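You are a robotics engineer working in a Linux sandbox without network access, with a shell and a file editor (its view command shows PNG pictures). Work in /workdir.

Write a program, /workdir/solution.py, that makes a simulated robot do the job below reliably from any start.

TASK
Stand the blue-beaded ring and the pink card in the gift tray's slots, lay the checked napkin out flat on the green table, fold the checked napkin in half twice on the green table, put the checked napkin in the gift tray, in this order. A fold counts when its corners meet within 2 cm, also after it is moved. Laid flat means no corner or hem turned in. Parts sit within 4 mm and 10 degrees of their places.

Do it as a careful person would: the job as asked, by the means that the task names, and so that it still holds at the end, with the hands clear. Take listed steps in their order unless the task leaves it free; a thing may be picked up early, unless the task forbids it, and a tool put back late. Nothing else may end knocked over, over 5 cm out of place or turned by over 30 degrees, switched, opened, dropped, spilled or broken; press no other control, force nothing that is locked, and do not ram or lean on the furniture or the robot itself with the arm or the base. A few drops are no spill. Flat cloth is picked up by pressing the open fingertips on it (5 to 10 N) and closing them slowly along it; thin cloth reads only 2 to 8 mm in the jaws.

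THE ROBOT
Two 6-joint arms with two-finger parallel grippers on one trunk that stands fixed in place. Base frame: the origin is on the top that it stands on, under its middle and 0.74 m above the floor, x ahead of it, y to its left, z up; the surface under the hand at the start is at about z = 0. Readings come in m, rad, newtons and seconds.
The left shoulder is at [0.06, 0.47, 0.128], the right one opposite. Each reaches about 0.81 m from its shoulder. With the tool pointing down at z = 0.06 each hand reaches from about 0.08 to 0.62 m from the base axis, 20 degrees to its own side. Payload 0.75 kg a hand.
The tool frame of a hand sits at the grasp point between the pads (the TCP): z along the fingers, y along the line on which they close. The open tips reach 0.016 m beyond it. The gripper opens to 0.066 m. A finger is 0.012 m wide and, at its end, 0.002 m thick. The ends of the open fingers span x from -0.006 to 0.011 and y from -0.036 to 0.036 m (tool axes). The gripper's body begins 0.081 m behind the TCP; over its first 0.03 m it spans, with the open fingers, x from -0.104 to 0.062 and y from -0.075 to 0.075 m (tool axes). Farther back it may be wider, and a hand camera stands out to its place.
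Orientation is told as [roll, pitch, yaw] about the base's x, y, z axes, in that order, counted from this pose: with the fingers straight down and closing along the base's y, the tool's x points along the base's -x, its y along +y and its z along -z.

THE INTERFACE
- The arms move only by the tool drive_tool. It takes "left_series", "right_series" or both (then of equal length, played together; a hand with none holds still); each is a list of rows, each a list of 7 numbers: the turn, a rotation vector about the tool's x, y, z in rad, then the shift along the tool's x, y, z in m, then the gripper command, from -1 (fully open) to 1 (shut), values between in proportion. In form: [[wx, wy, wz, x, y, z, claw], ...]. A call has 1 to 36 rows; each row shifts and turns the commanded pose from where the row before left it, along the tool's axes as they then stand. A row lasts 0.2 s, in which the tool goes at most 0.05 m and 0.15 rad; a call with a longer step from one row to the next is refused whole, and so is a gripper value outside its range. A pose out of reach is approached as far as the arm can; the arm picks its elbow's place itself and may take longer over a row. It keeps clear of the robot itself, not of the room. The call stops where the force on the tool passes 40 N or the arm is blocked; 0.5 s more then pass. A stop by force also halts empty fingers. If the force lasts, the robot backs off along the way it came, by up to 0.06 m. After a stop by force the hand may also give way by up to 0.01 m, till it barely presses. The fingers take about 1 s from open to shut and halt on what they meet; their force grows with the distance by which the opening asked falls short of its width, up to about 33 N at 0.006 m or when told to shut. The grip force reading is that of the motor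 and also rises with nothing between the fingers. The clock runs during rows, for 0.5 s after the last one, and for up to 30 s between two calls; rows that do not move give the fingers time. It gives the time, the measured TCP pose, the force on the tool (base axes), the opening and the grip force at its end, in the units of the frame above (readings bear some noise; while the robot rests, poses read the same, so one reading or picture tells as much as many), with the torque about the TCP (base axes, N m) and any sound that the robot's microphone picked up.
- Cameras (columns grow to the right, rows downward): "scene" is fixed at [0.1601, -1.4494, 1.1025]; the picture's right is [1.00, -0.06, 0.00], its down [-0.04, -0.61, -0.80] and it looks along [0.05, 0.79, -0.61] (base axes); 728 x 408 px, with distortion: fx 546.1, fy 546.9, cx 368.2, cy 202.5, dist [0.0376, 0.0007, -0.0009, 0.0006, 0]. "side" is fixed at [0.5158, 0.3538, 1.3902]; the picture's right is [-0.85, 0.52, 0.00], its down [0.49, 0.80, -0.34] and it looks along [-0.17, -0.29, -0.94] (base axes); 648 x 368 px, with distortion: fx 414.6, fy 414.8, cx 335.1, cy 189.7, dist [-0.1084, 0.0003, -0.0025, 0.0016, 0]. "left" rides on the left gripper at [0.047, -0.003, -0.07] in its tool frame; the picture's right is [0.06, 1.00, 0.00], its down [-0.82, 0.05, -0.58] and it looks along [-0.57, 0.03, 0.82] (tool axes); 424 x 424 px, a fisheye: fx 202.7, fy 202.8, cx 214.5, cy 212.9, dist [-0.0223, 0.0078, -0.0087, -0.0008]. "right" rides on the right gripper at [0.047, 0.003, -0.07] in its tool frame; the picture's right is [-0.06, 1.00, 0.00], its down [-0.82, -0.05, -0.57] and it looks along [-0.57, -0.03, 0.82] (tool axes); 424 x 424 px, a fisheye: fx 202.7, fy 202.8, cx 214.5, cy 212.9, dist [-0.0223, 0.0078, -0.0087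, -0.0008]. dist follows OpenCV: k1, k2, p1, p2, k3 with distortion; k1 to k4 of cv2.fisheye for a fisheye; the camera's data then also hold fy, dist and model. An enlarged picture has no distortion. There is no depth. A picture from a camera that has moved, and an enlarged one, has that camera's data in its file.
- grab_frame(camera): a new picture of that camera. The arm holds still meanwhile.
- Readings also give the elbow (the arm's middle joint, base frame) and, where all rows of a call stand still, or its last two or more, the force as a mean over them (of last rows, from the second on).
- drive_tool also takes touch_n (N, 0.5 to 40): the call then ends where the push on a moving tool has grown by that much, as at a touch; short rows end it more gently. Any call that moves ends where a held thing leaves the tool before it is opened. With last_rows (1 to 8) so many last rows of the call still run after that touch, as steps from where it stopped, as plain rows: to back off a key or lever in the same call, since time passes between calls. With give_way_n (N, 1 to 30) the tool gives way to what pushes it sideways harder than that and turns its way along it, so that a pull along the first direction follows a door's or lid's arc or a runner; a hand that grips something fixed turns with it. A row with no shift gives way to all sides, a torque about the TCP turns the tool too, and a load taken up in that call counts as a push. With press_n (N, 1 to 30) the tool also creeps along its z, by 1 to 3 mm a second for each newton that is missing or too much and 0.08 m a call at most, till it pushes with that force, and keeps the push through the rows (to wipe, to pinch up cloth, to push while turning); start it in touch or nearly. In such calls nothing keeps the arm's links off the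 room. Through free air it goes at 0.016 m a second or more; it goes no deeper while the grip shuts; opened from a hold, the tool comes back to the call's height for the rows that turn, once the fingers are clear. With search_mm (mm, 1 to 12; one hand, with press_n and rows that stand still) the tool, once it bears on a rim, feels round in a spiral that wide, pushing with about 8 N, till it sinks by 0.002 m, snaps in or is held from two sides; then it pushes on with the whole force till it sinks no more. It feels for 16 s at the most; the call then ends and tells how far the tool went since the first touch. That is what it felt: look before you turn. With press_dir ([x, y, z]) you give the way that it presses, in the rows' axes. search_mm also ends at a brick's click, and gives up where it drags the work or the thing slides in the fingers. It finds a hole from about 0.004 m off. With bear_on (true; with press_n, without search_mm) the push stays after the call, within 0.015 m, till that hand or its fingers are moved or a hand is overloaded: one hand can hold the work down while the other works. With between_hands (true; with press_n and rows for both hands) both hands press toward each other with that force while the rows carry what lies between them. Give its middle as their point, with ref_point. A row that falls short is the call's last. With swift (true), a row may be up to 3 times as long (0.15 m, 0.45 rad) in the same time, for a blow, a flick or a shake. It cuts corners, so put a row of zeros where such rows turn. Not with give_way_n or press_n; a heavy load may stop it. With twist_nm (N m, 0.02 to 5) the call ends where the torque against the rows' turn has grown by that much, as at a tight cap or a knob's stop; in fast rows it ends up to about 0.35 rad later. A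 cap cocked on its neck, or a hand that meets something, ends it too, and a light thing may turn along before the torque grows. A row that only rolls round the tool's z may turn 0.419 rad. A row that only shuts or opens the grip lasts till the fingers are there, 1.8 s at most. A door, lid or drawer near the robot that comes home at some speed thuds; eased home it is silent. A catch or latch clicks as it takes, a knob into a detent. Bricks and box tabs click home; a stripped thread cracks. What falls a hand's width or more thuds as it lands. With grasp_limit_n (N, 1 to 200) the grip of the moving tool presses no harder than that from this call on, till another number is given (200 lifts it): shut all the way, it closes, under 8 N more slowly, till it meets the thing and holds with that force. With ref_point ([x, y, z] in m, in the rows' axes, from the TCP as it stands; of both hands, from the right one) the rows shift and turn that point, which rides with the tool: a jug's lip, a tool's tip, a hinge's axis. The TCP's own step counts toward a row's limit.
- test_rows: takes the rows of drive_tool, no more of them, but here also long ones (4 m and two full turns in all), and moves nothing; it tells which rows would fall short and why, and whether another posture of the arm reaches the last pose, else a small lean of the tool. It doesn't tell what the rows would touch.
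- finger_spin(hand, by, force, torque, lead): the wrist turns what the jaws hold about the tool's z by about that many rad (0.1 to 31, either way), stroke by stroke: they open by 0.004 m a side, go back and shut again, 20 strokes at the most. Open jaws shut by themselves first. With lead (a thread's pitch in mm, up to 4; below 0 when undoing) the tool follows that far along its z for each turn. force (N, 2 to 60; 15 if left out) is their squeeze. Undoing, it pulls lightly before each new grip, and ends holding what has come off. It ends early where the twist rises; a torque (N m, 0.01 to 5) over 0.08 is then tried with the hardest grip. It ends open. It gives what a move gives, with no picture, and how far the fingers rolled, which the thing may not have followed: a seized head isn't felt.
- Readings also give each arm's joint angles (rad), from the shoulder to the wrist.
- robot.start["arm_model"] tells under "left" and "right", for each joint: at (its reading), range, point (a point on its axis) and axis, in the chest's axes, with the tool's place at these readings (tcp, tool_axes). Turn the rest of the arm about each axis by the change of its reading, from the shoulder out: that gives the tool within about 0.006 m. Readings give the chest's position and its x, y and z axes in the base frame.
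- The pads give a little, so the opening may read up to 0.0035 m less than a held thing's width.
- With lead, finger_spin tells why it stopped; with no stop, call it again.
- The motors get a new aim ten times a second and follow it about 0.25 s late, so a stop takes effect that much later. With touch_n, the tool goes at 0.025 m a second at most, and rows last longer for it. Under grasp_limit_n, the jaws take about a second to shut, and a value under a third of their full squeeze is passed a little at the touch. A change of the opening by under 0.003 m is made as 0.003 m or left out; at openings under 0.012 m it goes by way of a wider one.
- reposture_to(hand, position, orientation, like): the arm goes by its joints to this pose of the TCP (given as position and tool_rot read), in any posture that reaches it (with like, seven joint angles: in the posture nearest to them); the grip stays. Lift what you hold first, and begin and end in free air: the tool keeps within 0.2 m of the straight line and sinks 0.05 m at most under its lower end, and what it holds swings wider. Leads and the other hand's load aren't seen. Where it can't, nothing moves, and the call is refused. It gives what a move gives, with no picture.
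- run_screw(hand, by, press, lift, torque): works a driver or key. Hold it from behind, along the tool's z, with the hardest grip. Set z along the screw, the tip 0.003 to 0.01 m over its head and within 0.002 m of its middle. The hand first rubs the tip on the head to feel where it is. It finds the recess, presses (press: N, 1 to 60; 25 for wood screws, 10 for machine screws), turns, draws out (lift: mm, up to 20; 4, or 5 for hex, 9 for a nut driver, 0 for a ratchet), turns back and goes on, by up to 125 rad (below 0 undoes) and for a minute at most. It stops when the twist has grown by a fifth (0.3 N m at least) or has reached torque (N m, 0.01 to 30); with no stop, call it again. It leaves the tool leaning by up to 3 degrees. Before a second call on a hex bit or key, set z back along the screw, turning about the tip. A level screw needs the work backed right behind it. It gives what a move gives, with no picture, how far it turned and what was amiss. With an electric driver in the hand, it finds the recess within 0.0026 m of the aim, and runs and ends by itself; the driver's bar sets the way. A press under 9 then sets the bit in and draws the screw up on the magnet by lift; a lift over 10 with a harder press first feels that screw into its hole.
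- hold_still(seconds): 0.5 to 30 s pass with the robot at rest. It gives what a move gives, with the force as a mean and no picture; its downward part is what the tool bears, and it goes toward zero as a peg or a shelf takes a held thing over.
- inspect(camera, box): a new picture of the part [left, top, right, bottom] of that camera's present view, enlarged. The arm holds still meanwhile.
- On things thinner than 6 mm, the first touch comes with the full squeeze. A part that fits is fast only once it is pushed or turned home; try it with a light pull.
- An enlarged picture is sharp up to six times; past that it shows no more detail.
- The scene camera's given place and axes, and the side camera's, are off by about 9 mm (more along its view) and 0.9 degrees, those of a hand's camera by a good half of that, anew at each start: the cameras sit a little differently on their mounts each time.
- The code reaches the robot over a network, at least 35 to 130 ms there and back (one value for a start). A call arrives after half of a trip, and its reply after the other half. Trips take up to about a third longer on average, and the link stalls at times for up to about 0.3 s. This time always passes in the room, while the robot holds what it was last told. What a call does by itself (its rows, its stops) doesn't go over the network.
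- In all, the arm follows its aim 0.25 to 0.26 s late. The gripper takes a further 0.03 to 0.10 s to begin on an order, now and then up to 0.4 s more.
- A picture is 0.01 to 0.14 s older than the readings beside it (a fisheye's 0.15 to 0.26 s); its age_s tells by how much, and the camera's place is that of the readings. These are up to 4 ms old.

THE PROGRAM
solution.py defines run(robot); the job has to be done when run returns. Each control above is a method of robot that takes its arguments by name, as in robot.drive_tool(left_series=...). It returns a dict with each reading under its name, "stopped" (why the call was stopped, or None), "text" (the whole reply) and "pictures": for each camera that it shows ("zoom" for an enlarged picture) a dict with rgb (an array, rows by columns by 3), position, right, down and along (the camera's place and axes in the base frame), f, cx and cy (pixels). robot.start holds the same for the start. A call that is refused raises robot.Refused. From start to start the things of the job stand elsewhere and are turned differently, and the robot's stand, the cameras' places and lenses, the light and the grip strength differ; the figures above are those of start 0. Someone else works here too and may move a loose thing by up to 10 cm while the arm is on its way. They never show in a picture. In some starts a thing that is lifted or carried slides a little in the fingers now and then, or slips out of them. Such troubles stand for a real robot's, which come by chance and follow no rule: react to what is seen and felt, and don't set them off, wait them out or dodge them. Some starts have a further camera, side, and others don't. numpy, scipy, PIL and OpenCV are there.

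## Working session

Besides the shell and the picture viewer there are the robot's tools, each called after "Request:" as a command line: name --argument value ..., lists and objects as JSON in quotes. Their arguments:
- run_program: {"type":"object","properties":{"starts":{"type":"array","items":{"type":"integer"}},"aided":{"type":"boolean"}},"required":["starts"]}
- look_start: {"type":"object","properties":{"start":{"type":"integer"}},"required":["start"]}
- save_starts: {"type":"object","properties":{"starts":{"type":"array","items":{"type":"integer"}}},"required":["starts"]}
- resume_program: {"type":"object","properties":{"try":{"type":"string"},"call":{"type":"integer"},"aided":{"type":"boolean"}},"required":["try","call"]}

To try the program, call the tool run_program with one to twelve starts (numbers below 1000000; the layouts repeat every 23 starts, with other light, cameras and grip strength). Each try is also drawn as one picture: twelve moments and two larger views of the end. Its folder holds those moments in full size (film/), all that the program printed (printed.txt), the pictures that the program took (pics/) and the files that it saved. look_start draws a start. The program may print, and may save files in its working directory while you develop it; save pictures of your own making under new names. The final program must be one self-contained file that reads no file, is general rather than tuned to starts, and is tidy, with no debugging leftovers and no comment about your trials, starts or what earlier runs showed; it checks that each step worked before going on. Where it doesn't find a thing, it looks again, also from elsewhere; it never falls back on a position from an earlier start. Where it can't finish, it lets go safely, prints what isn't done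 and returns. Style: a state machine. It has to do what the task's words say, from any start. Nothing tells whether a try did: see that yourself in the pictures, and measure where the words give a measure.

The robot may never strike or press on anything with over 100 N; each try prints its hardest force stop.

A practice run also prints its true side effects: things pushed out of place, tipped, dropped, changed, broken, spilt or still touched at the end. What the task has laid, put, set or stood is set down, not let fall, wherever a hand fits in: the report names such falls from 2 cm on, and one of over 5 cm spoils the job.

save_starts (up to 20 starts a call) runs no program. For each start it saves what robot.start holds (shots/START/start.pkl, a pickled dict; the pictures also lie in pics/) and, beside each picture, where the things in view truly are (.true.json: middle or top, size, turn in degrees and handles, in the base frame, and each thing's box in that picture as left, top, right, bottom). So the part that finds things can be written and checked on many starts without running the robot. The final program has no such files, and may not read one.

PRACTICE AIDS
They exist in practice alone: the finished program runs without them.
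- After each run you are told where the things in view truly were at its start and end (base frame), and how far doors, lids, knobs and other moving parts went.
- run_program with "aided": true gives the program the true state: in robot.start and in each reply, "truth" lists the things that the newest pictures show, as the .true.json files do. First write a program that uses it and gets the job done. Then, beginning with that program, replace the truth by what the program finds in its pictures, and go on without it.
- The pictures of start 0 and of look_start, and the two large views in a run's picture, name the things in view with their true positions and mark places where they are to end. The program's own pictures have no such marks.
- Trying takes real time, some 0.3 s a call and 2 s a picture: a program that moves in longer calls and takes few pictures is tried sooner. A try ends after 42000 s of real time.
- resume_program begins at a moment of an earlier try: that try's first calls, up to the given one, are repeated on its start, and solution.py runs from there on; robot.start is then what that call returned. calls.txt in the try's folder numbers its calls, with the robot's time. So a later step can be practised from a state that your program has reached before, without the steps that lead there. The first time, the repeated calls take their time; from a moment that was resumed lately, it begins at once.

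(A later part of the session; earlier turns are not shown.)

```bash
cd /workdir && cat src/f_map.py; cat dev/exp.py dev/job.py dev/build.py
```

```text
from f_things import *

# ---------------------------------------------------------------------------- the napkin, seen from above

SIDE, LAYER = 0.34, 0.002   # of the napkin
CHECKS = 0.024              # from one of its blue stripes to the next
BITE = 0.046                # the jaws' opening for a pinch

Corner = namedtuple("Corner", "index p outward angle true")
# Where to pinch, the bearing along which the jaws close, and the way that the hand is to move as they open.
Grip = namedtuple("Grip", "p across outward", defaults=[np.zeros(3)])
# Corners, lengths of the sides, how far the outline strays from the sides, and how far it stays from each corner.
Quad = namedtuple("Quad", "corners sides strays cuts")
Hem = namedtuple("Hem", "merit grips inward length kind")


def blur(values, width, order=0):
    return ndimage.gaussian_filter(values * 1.0, width, order)


def detail(image, mask):
    """An image less its local mean, within a mask."""
    return (image - blur(image * mask, 5) / np.maximum(blur(mask, 5), 1e-3)) * mask


def checks(pattern):
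    """For each cell a number whose angle is four times that of the checks, and whose size is up to one."""
    saddle = blur(pattern, 2, (0, 2)) - blur(pattern, 2, (2, 0)) + 2j * blur(pattern, 2, (1, 1))
    return (pattern != 0) * saddle ** 2 / np.maximum(blur(np.abs(saddle) ** 2, 4), 1e-4)


def fit_line(points):
    """A point on the line through these points, and its direction from the first toward the last."""
    direction = np.linalg.svd(points - points.mean(0), full_matrices=False)[2][0]
    return points.mean(0), direction * np.sign(direction @ (points[-1] - points[0]))


def crossing(first, second):
    (a, u), (b, v) = first, second
    return a + u * np.cross(b - a, v)[2] / np.cross(u, v)[2]


class TopView:
    """The napkin as several pictures show it, laid onto a grid at the height of a level."""

    CELL = 0.002

    def __init__(self, pictures, room, level=LAYER, centre=(0.33, 0.02), size=(0.88, 1.25)):
        self.origin = at_height(np.asarray(centre[:2]) - np.asarray(size) / 2, level)
        points = self.points(np.moveaxis(np.indices((np.array(size) / self.CELL).astype(int))[::-1], 0, -1))
        total, cloth, self.pattern, weave = (np.zeros(points.shape[:2], kind) for kind in (float, float, float, complex))
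        bed = box_distance(room.boxes["bed"], points) < 0.005
        self.rgb = np.zeros(points.shape)  # dev
        for picture in pictures:
            view = picture.view()
            pixels = view.project(points)
            blue, red = sample(picture.blue, pixels), sample(picture.red, pixels)
            free = in_sight(picture, points) & (sample(picture.light, pixels) > 0.25)
            weight = np.minimum(ndimage.distance_transform_edt(free) / 10, 1) ** 2
            for z in (0.015, 0.03):
                weight[free] *= room.distance(points[free] + (view.p - points[free]) * z / view.p[2], ["bed"]) > 0.004
            weight *= (view.p[2] / norm(points - view.p)) ** 4 / norm(points - view.p) ** 2
            share = np.clip((red + 0.5 * blue) / 0.195, 0, 1) * (blue > red)
            share[bed] = ndimage.binary_closing(blue - red > 0.25, np.ones((9, 9)))[bed]
            total += weight
            cloth += weight * share
            pattern = detail(blue - red, ndimage.binary_erosion(free & (share > 0.5)))
            self.pattern += weight ** 2 * pattern
            weave += weight * checks(pattern)
            self.rgb += weight[..., None] * np.stack([sample(picture.rgb[..., k], pixels) for k in range(3)], -1)  # dev
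        seen = total > 0.02
        total = np.maximum(total, 1e-9)
        self.rgb /= total[..., None]  # dev
        self.share, self.weave, self.pattern = cloth / total, weave / total, self.pattern / total ** 2
        self.bare = ndimage.binary_dilation(seen & (self.share < 0.5), iterations=3) * 1.0
        free = (room.distance(points, ["bed"]) > 0.005 * ~bed) & (room.on_table(points) > 0)
        cloth = ndimage.binary_opening(seen & free & (self.share >= 0.5))
        found = blobs(ndimage.binary_fill_holes(cloth), 500)
        if not found:
            raise Unseen("the napkin is not in view")
        self.mask = max(found, key=lambda blob: np.abs(self.weave[blob]).sum())
        self.depth = (ndimage.distance_transform_edt(self.mask) - 0.5) * self.CELL
        self.cloth = self.points(pixels_of(self.mask))
        self.area, self.middle = len(self.cloth) * self.CELL ** 2, self.cloth.mean(0)
        self.outline = self.trace()
        self.hidden = np.mean(sample(self.bare, self.cells(self.outline)) < 0.5)      # of the outline

    def points(self, cells):
        return self.origin + self.CELL * np.concatenate([cells[..., ::-1], 0 * cells[..., :1]], -1)

    def cells(self, points):
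        return (np.asarray(points) - self.origin)[..., 1::-1] / self.CELL

    def trace(self):
        """Points round the napkin, a cell apart and counter-clockwise."""
        fine = cv2.resize(ndimage.gaussian_filter(self.mask.astype(np.float32), 0.7), None, fx=3, fy=3) > 0.5
        contour = max(cv2.findContours(fine.astype(np.uint8), cv2.RETR_EXTERNAL, cv2.CHAIN_APPROX_NONE)[0], key=len)
        points = ndimage.gaussian_filter1d(self.points((contour[:, 0] - 1) / 3), 2, axis=0, mode="wrap")
        along = np.r_[0, np.cumsum(norm(np.diff(points, axis=0)))]
        return np.array([np.interp(np.arange(0, along[-1], self.CELL), along, c) for c in points.T]).T

    def at(self, index):
        return self.outline[np.asarray(index) % len(self.outline)]

    def grain(self, point, radius=0.018):
        """Bearing of the checks round a point, up to quarter turns, and how plain it is."""
        weave = self.weave[self.mask][norm(self.cloth - point) < radius]
        return -np.angle(weave.sum()) / 4, abs(weave.sum()) / max(np.abs(weave).sum(), 1e-9)

    def stripes(self, axis):
        """For each cell a number whose angle, when it is averaged with its neighbours, tells where the stripes cross an axis."""
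        waves = np.zeros(self.mask.shape, complex)
        waves[self.mask] = self.pattern[self.mask] * np.exp(-2j * np.pi * (self.cloth - self.middle) @ axis / CHECKS)
        return waves

    def axes(self):
        angle = self.grain(self.middle, 0.12)[0]
        return np.array([heading(angle), heading(angle + np.pi / 2)])

    def chart(self):
        """Where each point of the outline is on the cloth, from its middle, to judge by the stripes on the way there."""
        axes, rays = self.axes(), self.cells(np.linspace(self.middle, self.outline, 120, axis=1))
        ahead = [np.unwrap(np.angle(sample(blur(self.stripes(axis), 3.5), rays)))[:, -1] for axis in axes]
        chart = (self.outline - self.middle) @ axes.T + np.transpose(ahead) / (2 * np.pi) * CHECKS
        chart, middles = ndimage.median_filter(chart, (7, 1), mode="wrap"), CHECKS * np.arange(-2.5, 3)
        short = SIDE / 2 - np.abs(chart[..., None] - middles)
        return chart - middles[((np.abs(short) < 0.003).sum(0) - (short < -0.006).sum(0)).argmax(1)]

    def flaw(self):
        """The most cloth that is turned in at a corner or along a hem of the open napkin, or half of what is slack across it."""
        chart, flaws = self.chart(), []
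        for mark in itertools.product((-1, -0.7, 0, 0.7, 1), repeat=2):
            way, mark = np.trunc(mark), SIDE / 2 * np.array(mark)
            if way.any():
                i, j = (norm(chart - end).argmin() for end in (mark, mark - SIDE * way))
                slack = norm(chart[i] - chart[j]) - norm(self.outline[i] - self.outline[j])
                missing = norm(mark - chart[i]) - 0.004 * way.all()
                flaws.append(missing if missing > 0.003 else 0.5 * slack)
        self.marks = flaws  # dev
        return max(flaws)

    def evenness(self):
        """For each point of the cloth, how well its checks carry on those around: about 0.7 where one layer lies smooth."""
        fits = []
        for axis in self.axes():
            near, around = (blur(self.stripes(axis), width)[self.mask] for width in (4, 16))
            fits.append((near * np.exp(-1j * np.angle(around))).real)
        return np.minimum(*fits) / blur(self.mask, 4)[self.mask] / np.abs(self.pattern[self.mask]).mean()

    def tip(self, near, ways):
        """The top layer's corner near a point, to judge by the stripes inside it; the ways lead out over its two hems."""
        inside = (near - self.cloth) @ ways.T
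        inside = np.abs(inside - 0.07).max(1) < 0.05
        places, pattern = self.cloth[inside] - near, self.pattern[self.mask][inside]
        axes = np.array([ways @ rot(turn * Z).T for turn in np.arange(-0.2, 0.2, 0.004)])
        stripes = np.exp(-2j * np.pi * axes @ places.T / CHECKS) @ pattern
        best = np.abs(stripes).sum(1).argmax()
        beyond = wrap((SIDE + CHECKS) / 2 - np.angle(stripes[best]) / (2 * np.pi) * CHECKS, CHECKS)
        return near + beyond @ axes[best]

    def corners(self, span=13):
        """The outline's convex corners; true ones are square, with both sides along the checks."""
        index = np.arange(len(self.outline))
        back, on = (unit(self.at(index + k * span) - self.at(index + k * 2)) for k in (-1, 1))
        turn = np.arctan2(np.cross(-back, on)[:, 2], (-back * on).sum(1))
        corners = []
        for i in np.flatnonzero((turn > 0.5) & (turn == ndimage.maximum_filter1d(turn, span, mode="wrap"))):
            sides = [fit_line(self.at(i + k * np.arange(3, span + 1))) for k in (-1, 1)]
            p, inward = crossing(*sides), unit(sides[0][1] + sides[1][1])
            p = p if norm(p - self.at(i)) < 0.008 else self.at(i)
            angle = np.arccos(np.clip(sides[0][1] @ sides[1][1], -1, 1))
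            grain, plain = self.grain(p + 0.025 * inward)
            askew = abs(wrap(bearing(inward) + np.pi / 4 - grain, np.pi / 2))
            square = np.exp(-((angle - 1.52) / 0.35) ** 2 - (askew / 0.3) ** 2) * min(1, 0.4 + plain)
            pointed = 0.6 * np.clip((1.3 - angle) / 0.3, 0, 1)
            if sample(self.bare, self.cells(self.at(i + np.arange(-span, span + 1)))).min() > 0.5:
                corners.append(Corner(i, p, -inward, angle, max(square, pointed)))
        return corners

    def has_room(self, grip):
        """Whether both open fingertips would stand on the cloth."""
        tips = [grip.p + a * (BITE / 2 + 0.003) * heading(grip.across) + b * 0.006 * heading(grip.across + np.pi / 2)
                for a in (1, -1) for b in (1, -1)]
        return sample(self.depth, self.cells(tips)).min() > 0.003

    def grip_at(self, run, kind):
        """The first grip of a kind that has room, from the start of a run of the outline on."""
        sense = np.sign(run[-1] - run[0])
        for i in run[{"across": 10, "hem": 4}[kind]:len(run) // 2]:
            along = fit_line(self.at(i + sense * np.arange(-8, 13)))[1]
            inward = sense * np.cross(Z, along)
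            grip = {"across": Grip(self.at(i) + (BITE / 2 + 0.009) * inward, bearing(inward)),
                    "hem": Grip(self.at(i) + 0.013 * inward, bearing(along), -along)}[kind]
            if self.has_room(grip):
                return grip
        return None

    def straight_run(self, corner, sense, corners):
        """The places of the outline from a corner on, for as long as it runs about straight."""
        run = corner.index + sense * np.arange(int(1.06 * SIDE / self.CELL))
        for end in range(20, len(run)):
            points = self.at(run[:end]) - corner.p
            if np.abs(np.cross(unit(points[-1]), points)[:, 2]).max() > 0.008 + 0.04 * norm(points[-1]):
                break
        last = [(k, other) for other in corners for k in range(max(20, end - 20), min(end + 5, len(run)))
                if (run[k] - other.index) % len(self.outline) == 0]
        return (run[:last[0][0] + 1], last[0][1].true) if last else (run[:end - 8], 0.0)

    def hems(self):
        """Straight stretches of the outline to spread the napkin by, the likeliest whole hems first."""
        corners, hems = self.corners(), []
        for corner, sense in itertools.product(corners, (1, -1)):
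            run, true = self.straight_run(corner, sense, corners)
            a, b = self.at(run[[0, -1]])
            length = norm(b - a)
            if length < 0.12:
                continue
            inward = sense * np.cross(Z, unit(b - a))
            grains = [self.grain(p + 0.014 * inward, 0.015)[0] for p in self.at(run[6:-6:8])]
            along = np.mean(np.abs(wrap(np.array(grains) - bearing(b - a), np.pi / 2)) < 0.3)
            merit = length / SIDE * (0.4 + along) + 0.5 * (corner.true + true) - 0.1 * inward[0]
            for kind, least, reach in (("across", 0.1, 0.024), ("hem", 0.16, 0.034)):
                grips = [self.grip_at(ends, kind) for ends in (run, run[::-1])]
                if None not in grips and norm(grips[0].p - grips[1].p) > least:
                    short = sum(max(abs((grip.p - end) @ unit(b - a)) - reach, 0) for grip, end in zip(grips, (a, b)))
                    neat = (kind == "hem") * (3 * (length - 0.24) + 0.4 * (length > 0.3))
                    hems.append(Hem(merit - 6 * short + neat, grips, inward, length, kind))
        return sorted(hems, key=lambda hem: -hem.merit)

    def quad(self):
        """Straight sides fitted to the outline."""
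        corners = np.c_[cv2.boxPoints(cv2.minAreaRect(self.outline[:, :2].astype(np.float32))), [self.origin[2]] * 4]
        for _ in range(3):
            along = unit(np.roll(corners, -1, 0) - corners)
            off = np.abs(np.cross(along, self.outline[:, None] - corners)[..., 2])
            apart = norm(self.outline[:, None] - corners)
            inner = apart.min(1) > 0.012 + 1.4 * apart.min(0).clip(0, 0.03)[apart.argmin(1)]
            points = [self.outline[inner & (off.argmin(1) == k)] for k in range(4)]
            if min(map(len, points)) < 10:
                return Quad(corners, np.zeros(4), 1.0, np.ones(4))
            sides = [fit_line(side) for side in points]
            corners = np.array([crossing(sides[k - 1], sides[k]) for k in range(4)])
        return Quad(corners, norm(np.roll(corners, -1, 0) - corners), off.min(1)[inner].max(),
                    norm(self.outline[:, None] - corners).min(0))

    def side(self, a, b):
        """The line that the outline follows near a stretch from a to b; None unless it is straight there."""
        along = (self.outline - a) @ unit(b - a)
        near = (np.abs(np.cross(unit(b - a), self.outline - a)[:, 2]) < 0.025) & (along > 0) & (along < norm(b - a))
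        points = self.outline[near][np.argsort(along[near])]
        if len(points) < 0.8 * norm(b - a) / self.CELL:
            return None
        middle, direction = fit_line(points)
        return (middle, direction) if np.abs(np.cross(direction, points - middle)[:, 2]).max() < 0.007 else None

    def across(self, facing):
        """The middles of the side that about faces a way, and of the side opposite."""
        corners = self.quad().corners
        middles = (corners + np.roll(corners, -1, 0)) / 2
        k = np.argmax(unit(middles - corners.mean(0)) @ facing)
        return middles[k], middles[k - 2]
"""dev: capped runs with the truth deciding what is flat or folded"""
from job import *
import g_cloth, f_map
TCAP=[760]
def true_folds(d):
    t=d.truth['checked napkin']; C=np.array(t['own_corners']); D=np.sort(norm(C[:,None]-C),1)
    if D.max()<0.0205: return 2
    if D[:,1].max()<0.02 and D[:,2].min()>0.3: return 1
    if D[:,1].min()>0.329 and t['lies_open']>=0.96: return 0
    return None
def sides(d):
    t=d.truth['checked napkin']; C=np.array(t['own_corners']); c=C.mean(0); o=np.argsort(np.arctan2(*(C-c)[:,1::-1].T))
    return ' '.join('%d:%s'%(i,(C[i]*1e3).round().astype(int)) for i in o)
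def gated(d,job,cap,gate=True,films=True):
    own=g_cloth.folds_of; log0=HOOK[0]
    def log(tag,*a):
        if tag=='napkin':
            log0(tag,a[0],(own(a[0].quad()),true_folds(d)))
            return
        if tag=='state' and d.t>TCAP[0]: i_job.STATES.update({k:State(0,None) for k in('flatten','ring','card')})
        if tag=='slid' or tag=='cloth' and a[0] in('opened','nipped','pinched','alone'): return
        if tag=='state': print(f'[real {time.time()-d.t0:.0f}]',end=' ')
        if tag=='centre': print(f' {d.n} centre',*[np.round(x,4) if not isinstance(x,Arm) else '' for x in a]); return
        if tag=='taut':
            log0(tag,*a)
            if films: film(d,'taut',('scene',),[0.42,0,0.2],0.27); print('     hang',sides(d))
            return
        if tag=='laid':
            if films: film(d,'laid',('scene',),[0.38,0,0.03],0.24); print(f' {d.n} laid',ntr(d)[1],sides(d))
            return
        log0(tag,*a)
    HOOK[0]=log
    if gate: i_job.folds_of=lambda quad: true_folds(d)
    i_job.STATES['inspect_napkin']=State(job.visits['inspect_napkin']+cap,'inspect_napkin')
    i_job.STATES['flatten']=State(job.visits['flatten']+cap-1,'inspect_napkin')
def batch(variants,cap):
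    def go(robot):
        v=variants[startno()]; V.update(v); d=begin(robot); print('variant',v)
        job=Job(d); d.body=job.body; hook(d,job); gated(d,job,cap,gate=False,films=False)
        finish=job.finish; job.finish=lambda:None; job.__dict__.pop('finish'); Job.finish,fin=(lambda s:None),Job.finish
        job.run()
        if job.visits['inspect_napkin']==0:
            print('RIGID FAILED',job.done); job.recover(Trouble('x'),False); job.room.boxes.pop('napkin',None); job.run('inspect_napkin')
        fin(job); report(d)
    return guarded(go)
def cloth_batch(variants,gate=True,films=False):
    def go(robot):
        v=variants.get(startno(),{}); V.update(v); V['quick']=1; d=begin(robot); print('variant',v)
        job=Job(d); d.body=job.body; hook(d,job); gated(d,job,40,gate=gate,films=films); log1=HOOK[0]
        def log(tag,*a):
            if tag=='state' and a[0]=='to_edge': i_job.STATES['flatten']=State(0,None)
            if tag=='state': print(f'[real {time.time()-d.t0:.0f}]',end=' ')
            if tag=='cloth' and a[0] in('opened','nipped','pinched','alone','drawn') or tag=='slid': return
            log1(tag,*a)
        HOOK[0]=log; Job.finish=lambda s:None
        job.survey(); del job.room.boxes['napkin']; job.run('inspect_napkin'); report(d)
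    return guarded(go)
"""dev wrapper: the job with logging against the truth"""
from aided import *
import i_job
from i_job import *
NAMES={'cornered ring':'blue-beaded ring','ring':'blue-beaded ring','fallen ring':'blue-beaded ring','card':'pink card','stand':'card stand','block':'ring block','full stand':'card stand'}
def tr(d,n):
    t=d.truth.get(NAMES[n]); return '%s %s y%.0f t%.0f'%(n,(np.array(t['centre'])*1e3).round().astype(int),t['yaw'],t['tilt']) if t else ''
def ntr(d):
    t=d.truth.get('checked napkin')
    if not t or 'own_corners' not in t: return None,''
    C=np.array(t['own_corners']); D=norm(C[:,None]-C)*1e3
    s='open %.2f top %.0f'%(t['lies_open'],t['top_z']*1e3)
    if D.max()<60: s+=' worst %.0f '%D.max()+' '.join(str((c*1e3).round().astype(int)) for c in C[np.argsort(-C[:,2])])
    elif np.sort(D,1)[:,1].max()<50: s+=' pairs %.0f %.0f '%(np.sort(D,1)[:,1].min(),np.sort(D,1)[:,1].max())+' '.join(str((c*1e3).round().astype(int)) for c in C[np.lexsort((-C[:,2],C[:,1]>C[:,1].mean()))])
    return C,s
def hook(d,job,verbose=1):
    b=job.body; cur=['ring']; store=[]; os.makedirs('v',exist_ok=True); last={}
    def dump(name,obj):
        b.robot=None; pickle.dump(obj,open(name,'wb')); b.robot=d
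    def peek():
        if d.truth: d.inspect(camera='right',box=[150,150,270,270])
    import g_cloth
    if not hasattr(g_cloth,'ov0'): g_cloth.ov0=g_cloth.overview
    def ov(body,c):
        last['pics']=g_cloth.ov0(body,c); return last['pics']
    g_cloth.overview=i_job.overview=ov
    def log(tag,*a):
        if tag=='state':
            print(f'{d.n} t{d.t:.0f} == {a[0]}')
            if a[0]!='inspect_napkin': dump(f'c{d.n:03d}.pkl',(d.n,d.start,d.truth,job,a[0]))
        elif tag=='trouble':
            import traceback; print('   at','<'.join(f'{f.name}:{f.lineno}' for f in traceback.extract_tb(a[0].__traceback__)[:0:-1]))
        elif tag=='fit':
            p,name,f,q,f0=a; cv2.imwrite(f'v/{d.n:03d}_{name.replace(" ","")}_{p.arm.name}.png',fitpic(p)[...,::-1])
            if name in NAMES: cur[0]=name
            dump(f'v/{d.n:03d}_fit.pkl',(b,name,p.arm.name,p.data,p.q,p.width,f0,f,dict(d.truth)))
            print(f' {d.n} fit {p.arm.name[0]} {name} {told(f,f0)} q{q:.2f}', '|',tr(d,cur[0]))
        elif tag=='gripped': print(f' {d.n} gripped {a[0].gap} lean {np.degrees(np.arccos(min(1,-a[0].pose.R[2,2]))):.0f}')
        elif tag in('at','down'): print(f' {d.n} {tag}',told(a[1]))
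        elif tag=='slot': peek(); print(f' {d.n} {a[1]}',told(a[2]),a[0].force.round(),'|',tr(d,cur[0]))
        elif tag=='any ring': print(f' {d.n} any ring',told(a[0]),round(a[1],2),'|',tr(d,'ring'))
        elif tag=='napkin':
            tv=a[0]; C,s=ntr(d); q,_,dev,cuts=tv.quad(); last['tv']=tv; last['C']=C; last['f']=f'v/{d.n:03d}_top.png'
            print(f' {d.n} NAP area {tv.area:.4f} dev {dev*1e3:.0f} sides',(norm(np.roll(q,-1,0)-q)*1e3).round().astype(int),'folds',a[1],'|',s,'cuts',(cuts*1e3).round().astype(int))
            if tv.area>0.1: print('     flaw %.1f'%(tv.flaw()*1e3),'corners',np.round(np.array(tv.marks)[[0,4,11,15]]*1e3),'z',None if C is None else (C[:,2]*1e3).round())
            cv2.imwrite(last['f'],draw(tv,C)); dump(f'v/{d.n:03d}_top.pkl',(b,[(p.arm.name,p.data,p.q,p.width) for p in last['pics']],C))
        elif tag in('hem','trail'):
            pts=[g.p for g in a[0].grips] if tag=='hem' else [p.p for p in a[0].values()]
            print(f' {d.n} {tag}','%.2f%s'%(a[0].merit,a[0].kind[0].upper()) if tag=='hem' else [x.name for x in a[0]],*[(p[:2]*1e3).round().astype(int) for p in pts])
            cv2.imwrite(last['f'],draw(last['tv'],last['C'],pts)); last['C'] is None or print('     held',*[norm((last['C']-p)[:,:2]).argmin() for p in pts])
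        elif tag=='press': last['press']=[((x.pose.p-P.p)*1e3).round(1).tolist() for x,P in a[0].items()]
        elif tag=='shut': last['shut']=[x.gap for x in a[0]]
        elif tag=='lifted': print(f' {d.n} pinch',last['press'],last.get('shut'),[x.gap for x in a[0]])
        elif tag in('cloth','slid'):
            if d.truth:
                if tag=='cloth' and a[0] in('before','under','in') and not V.get('quick'): keep(d,a[0],b.zoom(b.right,b.right.pose.p,0.075))
                if tag=='cloth' and a[0] in('before','under','in') and V.get('quick'): pass
                else: film(d,a[0] if a else tag,('scene',),at_height(np.mean([x.pose.p for x in b.arms if x.pose.p[2]<0.15],0),0.02),0.16)
                C=ntr(d)[0]; print(f' {d.n}',tag,*a,*['%s %.4f'%((x.pose.p*1e3).round().astype(int),x.gap) for x in b.arms if x.pose.p[2]<0.15],'|',*[(c*1e3).round().astype(int) for c in C])
        elif tag=='flap': print('     flap tip',(a[0]*1e3).round(),'bad %.3f at %.2f'%a[1:])
        elif tag=='taut': print(f' {d.n} span {a[0]:.3f} -> {a[1]:.3f}',[x.gap for x in b.arms])
        elif tag=='laid':
            if job.folds>0: peek(); print(f' {d.n} laid',ntr(d)[1])
        elif tag in('calibrated','tray','page'): print(' ',tag,*a)
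    HOOK[0]=log
def report(d): print('END',int(d.t),'calls',d.n,*[tr(d,n) for n in('ring','card','stand','block')],ntr(d)[1])
def whole(robot):
    d=begin(robot); job=Job(d); d.body=job.body; hook(d,job); job.run(); report(d)
def go_on(robot,path,state=None):
    d=begin(robot); d.n,d.start,T,job,st=pickle.load(open(path,'rb')); d.truth={**T,**d.truth}; d.body=job.body; job.body.robot=d
    job.room.boxes.pop("mast's foot",None); job.__dict__.setdefault('mended',[]); hook(d,job); return d,job,state or st
"""concatenate src into a single file"""
import re,sys
order='a_head b_arm c_picture d_calib e_body f_things f_map g_cloth h_parts i_job'.split()
out=[]
for name in order:
    lines=open(f'/workdir/src/{name}.py').read().split('\n'); skip=None; kept=[]
    for l in lines:
        ind=len(l)-len(l.lstrip())
        if skip is not None:
            if l.strip()=='' or ind>skip: continue
            skip=None
        if re.match(r'from [a-z]_\w+ import \*',l) or l.strip().startswith('LOG('): continue
        if l.rstrip().endswith('# dev'):
            if l.strip().startswith('def '): skip=ind
            continue
        kept.append(l.rstrip())
    out.append('\n'.join(kept).strip('\n'))
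text='\n\n\n'.join(out)+'\n'
text=re.sub(r'\n{4,}','\n\n\n',text)
assert 'LOG' not in text and '# dev' not in text
compile(text,'solution.py','exec')
import ast,collections
tree=ast.parse(text); names=collections.Counter()
for n in tree.body:
    if isinstance(n,(ast.FunctionDef,ast.ClassDef)): names[n.name]+=1
    elif isinstance(n,ast.Assign):
        for t in n.targets:
            for x in ast.walk(t):
                if isinstance(x,ast.Name): names[x.id]+=1
assert max(names.values())==1,[k for k,v in names.items() if v>1]
used=collections.Counter(x.id if isinstance(x,ast.Name) else x.attr for x in ast.walk(tree) if isinstance(x,(ast.Name,ast.Attribute)) and isinstance(x.ctx,ast.Load))
meths=[m.name for n in tree.body if isinstance(n,ast.ClassDef) for m in n.body if isinstance(m,ast.FunctionDef) and not m.name.startswith('__')]
print('unused:',[k for k in list(names)+meths if not used[k] and '"%s"'%k not in text and k!='run'])
assert 'V.get' not in text and 'V[' not in text
open(sys.argv[1] if len(sys.argv)>1 else '/workdir/solution.py','w').write(text)
print(len(text.split('\n')),'lines')
```

```bash
cd /workdir && sed -n 345,385p src/g_cloth.py; cat src/a_head.py | sed -n 1,137p; cat /tmp/t81.py; cat /tmp/t_flow.py; cat dev/ed.py; cat dev/dry.sh dev/dry.py
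```

```text
                                   [self.yaws[arm] + self.square], [0.0]) for arm in body.arms}
        for _, choices in compatible(body, ends)[:4]:
            lasts = {arm: [shifted(choice.pose, by * self.ahead - inside * arm.side * heading(self.square) + z * Z)
                           for by, inside, z in self.landing] for arm, choice in choices.items()}
            try:
                plans = body.plan({arm: path + lasts[arm][:1] for arm, path in self.abreast(self.down, span).items()}, starts, 0.028)
                lands = body.plan({arm: path[1:] for arm, path in lasts.items()}, last_of(plans), 0.01)
                body.plan({arm: [shifted(path[-1], 0.045 * self.ahead)] for arm, path in lasts.items()}, last_of(lands))
                return {arm: plans[arm] + lands[arm] for arm in plans}
            except NoWay:
                continue
        raise NoWay("the hands can't lay the napkin down there")

    def apart(self):
        return norm(self.body.left.pose.p - self.body.right.pose.p)

    def draw_taut(self, slack):
        """Part the hands by so much, or till the cloth holds them back; returns the span to keep."""
        for span in np.arange(self.span + 0.014, self.span + slack, 0.014):
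            self.body.follow(self.abreast(self.up[-1:] * 2, span), step=0.004, free=False)
            if span - self.apart() > 0.008:
                return self.apart()
        return self.span + slack

    def run(self, slack=0.002):
        body = self.body
        body.follow(self.abreast(self.up, self.span), step=0.033, rest=1)
        taut = self.draw_taut(slack)
        LOG('taut', self.span, taut, self)
        for span in (taut, (taut + self.span) / 2, self.span):
            try:
                body.run(self.descent(span, {arm: arm.goal for arm in body.arms}), rest=1, free=False)
                LOG('laid')
                return
            except NoWay:
                continue
        raise NoWay("the hands can't lay the napkin down there")


def first_lay(options):
    """The cheapest of several lays, given by cost and arguments, that the arms can carry out; or None."""
"""Pack the gift tray: ring and card into their slots, napkin spread, folded twice and laid in.

Lengths are in metres and angles in radians, all in the base frame unless a name says otherwise.
A hand's pose has the tool's axes and lies between the fingertips.
"""
import itertools
import re
from collections import Counter, namedtuple
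from contextlib import ExitStack, contextmanager

import cv2
import numpy as np
from scipy import ndimage
from scipy.optimize import least_squares
from scipy.spatial.transform import Rotation

X, Y, Z = np.eye(3)
OPEN = 0.066                                # widest opening of the jaws
TIP = np.array([0.0035, 0.0, 0.016])        # middle of the fingertips, in the tool frame
DOWN = np.diag([-1.0, 1.0, -1.0])           # tool axes with the fingers straight down


HOOK = [lambda *a, **k: None]  # dev
LOG = lambda *a, **k: HOOK[0](*a, **k)  # dev


class Trouble(Exception):
    """A step did not work out."""


class Unseen(Trouble):
    """A thing is not in the pictures."""


class NoWay(Trouble):
    """A move was not made, for lack of reach or room."""


class Stopped(Trouble):
    """The robot ended a move early."""


class Lost(Stopped):
    """What a hand held has left it."""


# ---------------------------------------------------------------------------- geometry

Pose = namedtuple("Pose", "p R")


def norm(v):
    return np.linalg.norm(v, axis=-1)


def unit(v):
    v = np.asarray(v, float)
    return v / np.maximum(norm(v), 1e-12)[..., None]


def rot(w):
    return cv2.Rodrigues(np.asarray(w, float))[0]


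def rotvec(R):
    return Rotation.from_matrix(R).as_rotvec()


def nearest_rotation(M):
    u, _, v = np.linalg.svd(M)
    return u @ v


def wrap(angle, period=2 * np.pi):
    return (angle + period / 2) % period - period / 2


def heading(angle):
    return np.array([np.cos(angle), np.sin(angle), 0.0])


def bearing(v):
    return np.arctan2(v[1], v[0])


def at_height(p, z):
    return np.array([p[0], p[1], z], float)


def attitude(yaw, lean=0.0, toward=None):
    """Tool axes turned by yaw about the vertical, the fingers leaning toward a bearing."""
    toward = yaw if toward is None else toward
    return rot(lean * heading(toward - np.pi / 2)) @ rot(yaw * Z) @ DOWN


def yaw_of(R):
    """The yaw that attitude() takes to give these axes."""
    M = R @ DOWN
    return np.arctan2(M[1, 0] - M[0, 1], M[0, 0] + M[1, 1])


def compose(a, b):
    """Pose b, told in a's axes, in the frame that a is told in."""
    return Pose(a.p + a.R @ b.p, a.R @ b.R)


def inverse(a):
    return Pose(-a.R.T @ a.p, a.R.T)


def shifted(pose, by):
    return Pose(pose.p + by, pose.R)


def backed(pose, by):
    """A hand's pose, drawn back along its fingers."""
    return shifted(pose, -by * pose.R[:, 2])


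def blend(a, b, t):
    return Pose(a.p + (b.p - a.p) * t, rot(rotvec(b.R @ a.R.T) * t) @ a.R)


def outside(beyond):
    """Distance from a solid, given how far a point lies beyond its faces."""
    return norm(np.maximum(beyond, 0)) + np.minimum(beyond.max(-1), 0)


def drum_distance(centre, size, points):
    """Distance from an upright drum of some radius and height."""
    return outside(np.stack([norm((points - centre)[..., :2]), points[..., 2]], -1) - size)


def rectangle(centre, yaw, size, z):
    """Corners, counter-clockwise, of a level rectangle whose first side runs along yaw."""
    signs = np.array([[-1, -1], [1, -1], [1, 1], [-1, 1]]) * np.asarray(size) / 2
    return at_height(centre, z) + signs @ [heading(yaw), heading(yaw + np.pi / 2)]
import sys; sys.path[:0]=['/workdir/dev','/workdir/src']
from job import *
import glob
for f in sorted(glob.glob('/workdir/runs/090_start81/v/*_fit.pkl')):
    b,name,an,data,q,w,f0,fr,T=pickle.load(open(f,'rb')); arm=getattr(b,an)
    if not arm.cargo or name!='stand' or fr.p[1]<0.3: continue
    b.room.boxes.pop("mast's foot",None)
    arm.cargo=cargo_of(name,arm.cargo.grasp,compose(inverse(arm.pose),fr)); held=arm.cargo.held; frame=compose(arm.aim,held)
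    print(f[-12:],told(frame),'home',told(b.room.homes['stand']),'margin %.3f'%arm.margin(arm.goal),arm.goal.round(2),'clear %.4f'%b.clearance({arm:arm.goal},skip=['napkin']))
    out=unit(at_height(frame.p-arm.shoulder,0))
    for lev in(1,0):
      for by in(0,0.006,0.012,0.02):
        P=[compose(level(shifted(frame,by*out),z),inverse(held)) if lev else shifted(arm.aim,by*out+(z-frame.p[2])*Z) for z in(0.008,0.002)]
        try: b.plan({arm:P},{arm:arm.goal},0.004,['napkin']); r='ok'
        except NoWay as e:
            q=arm.solve(P[-1],arm.goal); r='no '+('ik' if q is None else str(b.gaps({arm:q},['napkin']).round(4)))
        print('   ',lev,by,r)
import sys,os; sys.path[:0]=['/workdir/dev','/workdir/src']; os.makedirs('/tmp/dry',exist_ok=True); os.chdir('/tmp/dry')
from fake import Fake
from lab import *
def flow(ck,views,**attrs):
    r=Fake(3); d,job,st=go_on(r,'/workdir/runs/'+ck); sys.stdout=sys.__stdout__; r.body=job.body; job.stalls=job.setbacks=0; job.__dict__.update(attrs)
    for a in job.body.arms: a.model_ok=1
    job.visits=Counter(flatten=1); seq=iter(views); log0=HOOK[0]
    HOOK[0]=lambda tag,*a: print(' ',tag,*[x if isinstance(x,(str,Exception)) else [(k.name,mm(v.p)) for k,v in x.items()] if tag=='trail' else '' for x in a],'t%.0f'%r.t) if tag in('state','trouble','trail','hem') else log0(tag,*a) if tag=='flap' else None
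    def ov(body,c):
        v=next(seq); b,pics,C=load_view('/workdir/runs/%s_top.pkl'%v); print('   view',v); return pics
    g_cloth.overview=i_job.overview=ov; i_job.see_napkin=lambda b,n,l:TopView(ov(b,n),b.room,l); i_job.find_tray=lambda b,t:t
    g_cloth.holds_cloth=lambda a:True; job.body.bear_down=lambda *a:None
    try: job.run('inspect_napkin')
    except StopIteration: pass
    print('----')
P='099_start95/v/'
flow('099_start95/c029.pkl',[P+k for k in'029 046 065 087 103 113 123 141 176'.split()])
flow('099_start95/c103.pkl',['090_start78/v/310'])
flow('099_start95/c141.pkl',['090_start73/v/326','090_start73/v/355'],facing=-Y)
flow('099_start95/c176.pkl',[P+'176'])
def sub(path,old,new,count=1):
    s=open(path).read(); assert old in s,(path,old); open(path,'w').write(s.replace(old,new,count))
def cut(path,start,end,new=''):
    s=open(path).read(); i=s.index(start); j=s.index(end,i) if end else len(s); open(path,'w').write(s[:i]+new+s[j:])
f,g,h,j,e=['/workdir/src/'+n+'.py' for n in('f_map','g_cloth','h_parts','i_job','e_body')]
#!/bin/bash
cd /workdir/dev; export OMP_NUM_THREADS=1 OPENBLAS_NUM_THREADS=1
echo "$@" | tr ' ' '\n' | xargs -P2 -I{} sh -c 'python dry.py {} 2>&1 | grep -v "CHECK\|^\[" | cut -c1-330 | tr "\n" " " | sed "s/\(end [0-9]*\).*/\1/; s/=== start//"; echo' | grep . | sort -n
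"""kinematic dry run of the rigid part of the job"""
import sys,os; sys.path[:0]=['/workdir','/workdir/dev','/workdir/src']
from fake import *
from job import *
import h_parts,f_things
def dry(k):
    robot=Fake(k); d=Dev(robot); job=Job(d); b=robot.body=job.body; room=b.room
    for a in b.arms: b.synchronise(a)
    survey(b,0)
    T=d.truth; t=T['green table_top']['top']; room.table=np.array([0,0.745,t[1]+0.62,0.08,0.62-t[1]]); job.note_tray(np.r_[T['gift tray']['centre'][:2],0])
    for n in('ring','full stand','block'):
        t=T[NAMES[n]]; note_place(room,n,Pose(at_height(t['centre'],0),rot(np.radians(t['yaw'])*Z)))
    c=np.array(T['checked napkin']['corners']); (x,y),size,ang=cv2.minAreaRect(c[:,:2].astype(np.float32)); room.boxes['napkin']=Box(np.array([x,y,0]),np.radians(ang),size,0.08)
    def veer(b,n,p):
        R=room.frames['stand'].R; sh=p-room.homes['stand'].p; note_place(room,n,Pose(p,rot(0.15*np.sign(np.cross(sh,p-b.left.shoulder)[2])*Z)@R))
    h_parts.refine=lambda p,f,*a,**k:(f,1.0); i_job.find=lambda *a:None; h_parts.find=veer; i_job.find_tray=lambda b,t:t
    g=b.grip
    def grip(w,*a,**k):
        g(w,*a,**k)
        for arm,v in w.items(): arm.gap={0.042:0.0513,0.015:0.03,0.021:0.036,0:0.0003,0.002:0.016}.get(round(v,3),v) if not k else v
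    b.grip=grip; b.bear_down=lambda *a:None
    def log(tag,*a):
        if tag=='state': print(a[0][:2],end=' ')
        if tag=='gripped': print('%s%.0f'%(a[0].name[0],np.degrees(np.arccos(min(1,-a[0].pose.R[2,2])))),end=' ')
        if tag=='trouble':
            import traceback; print('   at','<'.join(f'{f.name}:{f.lineno}' for f in traceback.extract_tb(a[0].__traceback__)[:0:-1]))
    HOOK[0]=log
    def skip(): job.done=5; return 'block_back'
    job.inspect_napkin=skip
    for s in STATES: STATES[s]=STATES[s]._replace(visits=3)
    t0=time.time(); job.run('ring')
    print({n:int(1e3*norm(room.frames[n].p-h.p)) for n,h in room.homes.items() if n!='ring'},'t',int(robot.t),'cpu',int(time.time()-t0))
for k in map(int,sys.argv[1:]):
    print('=== start',k); dry(k)
```

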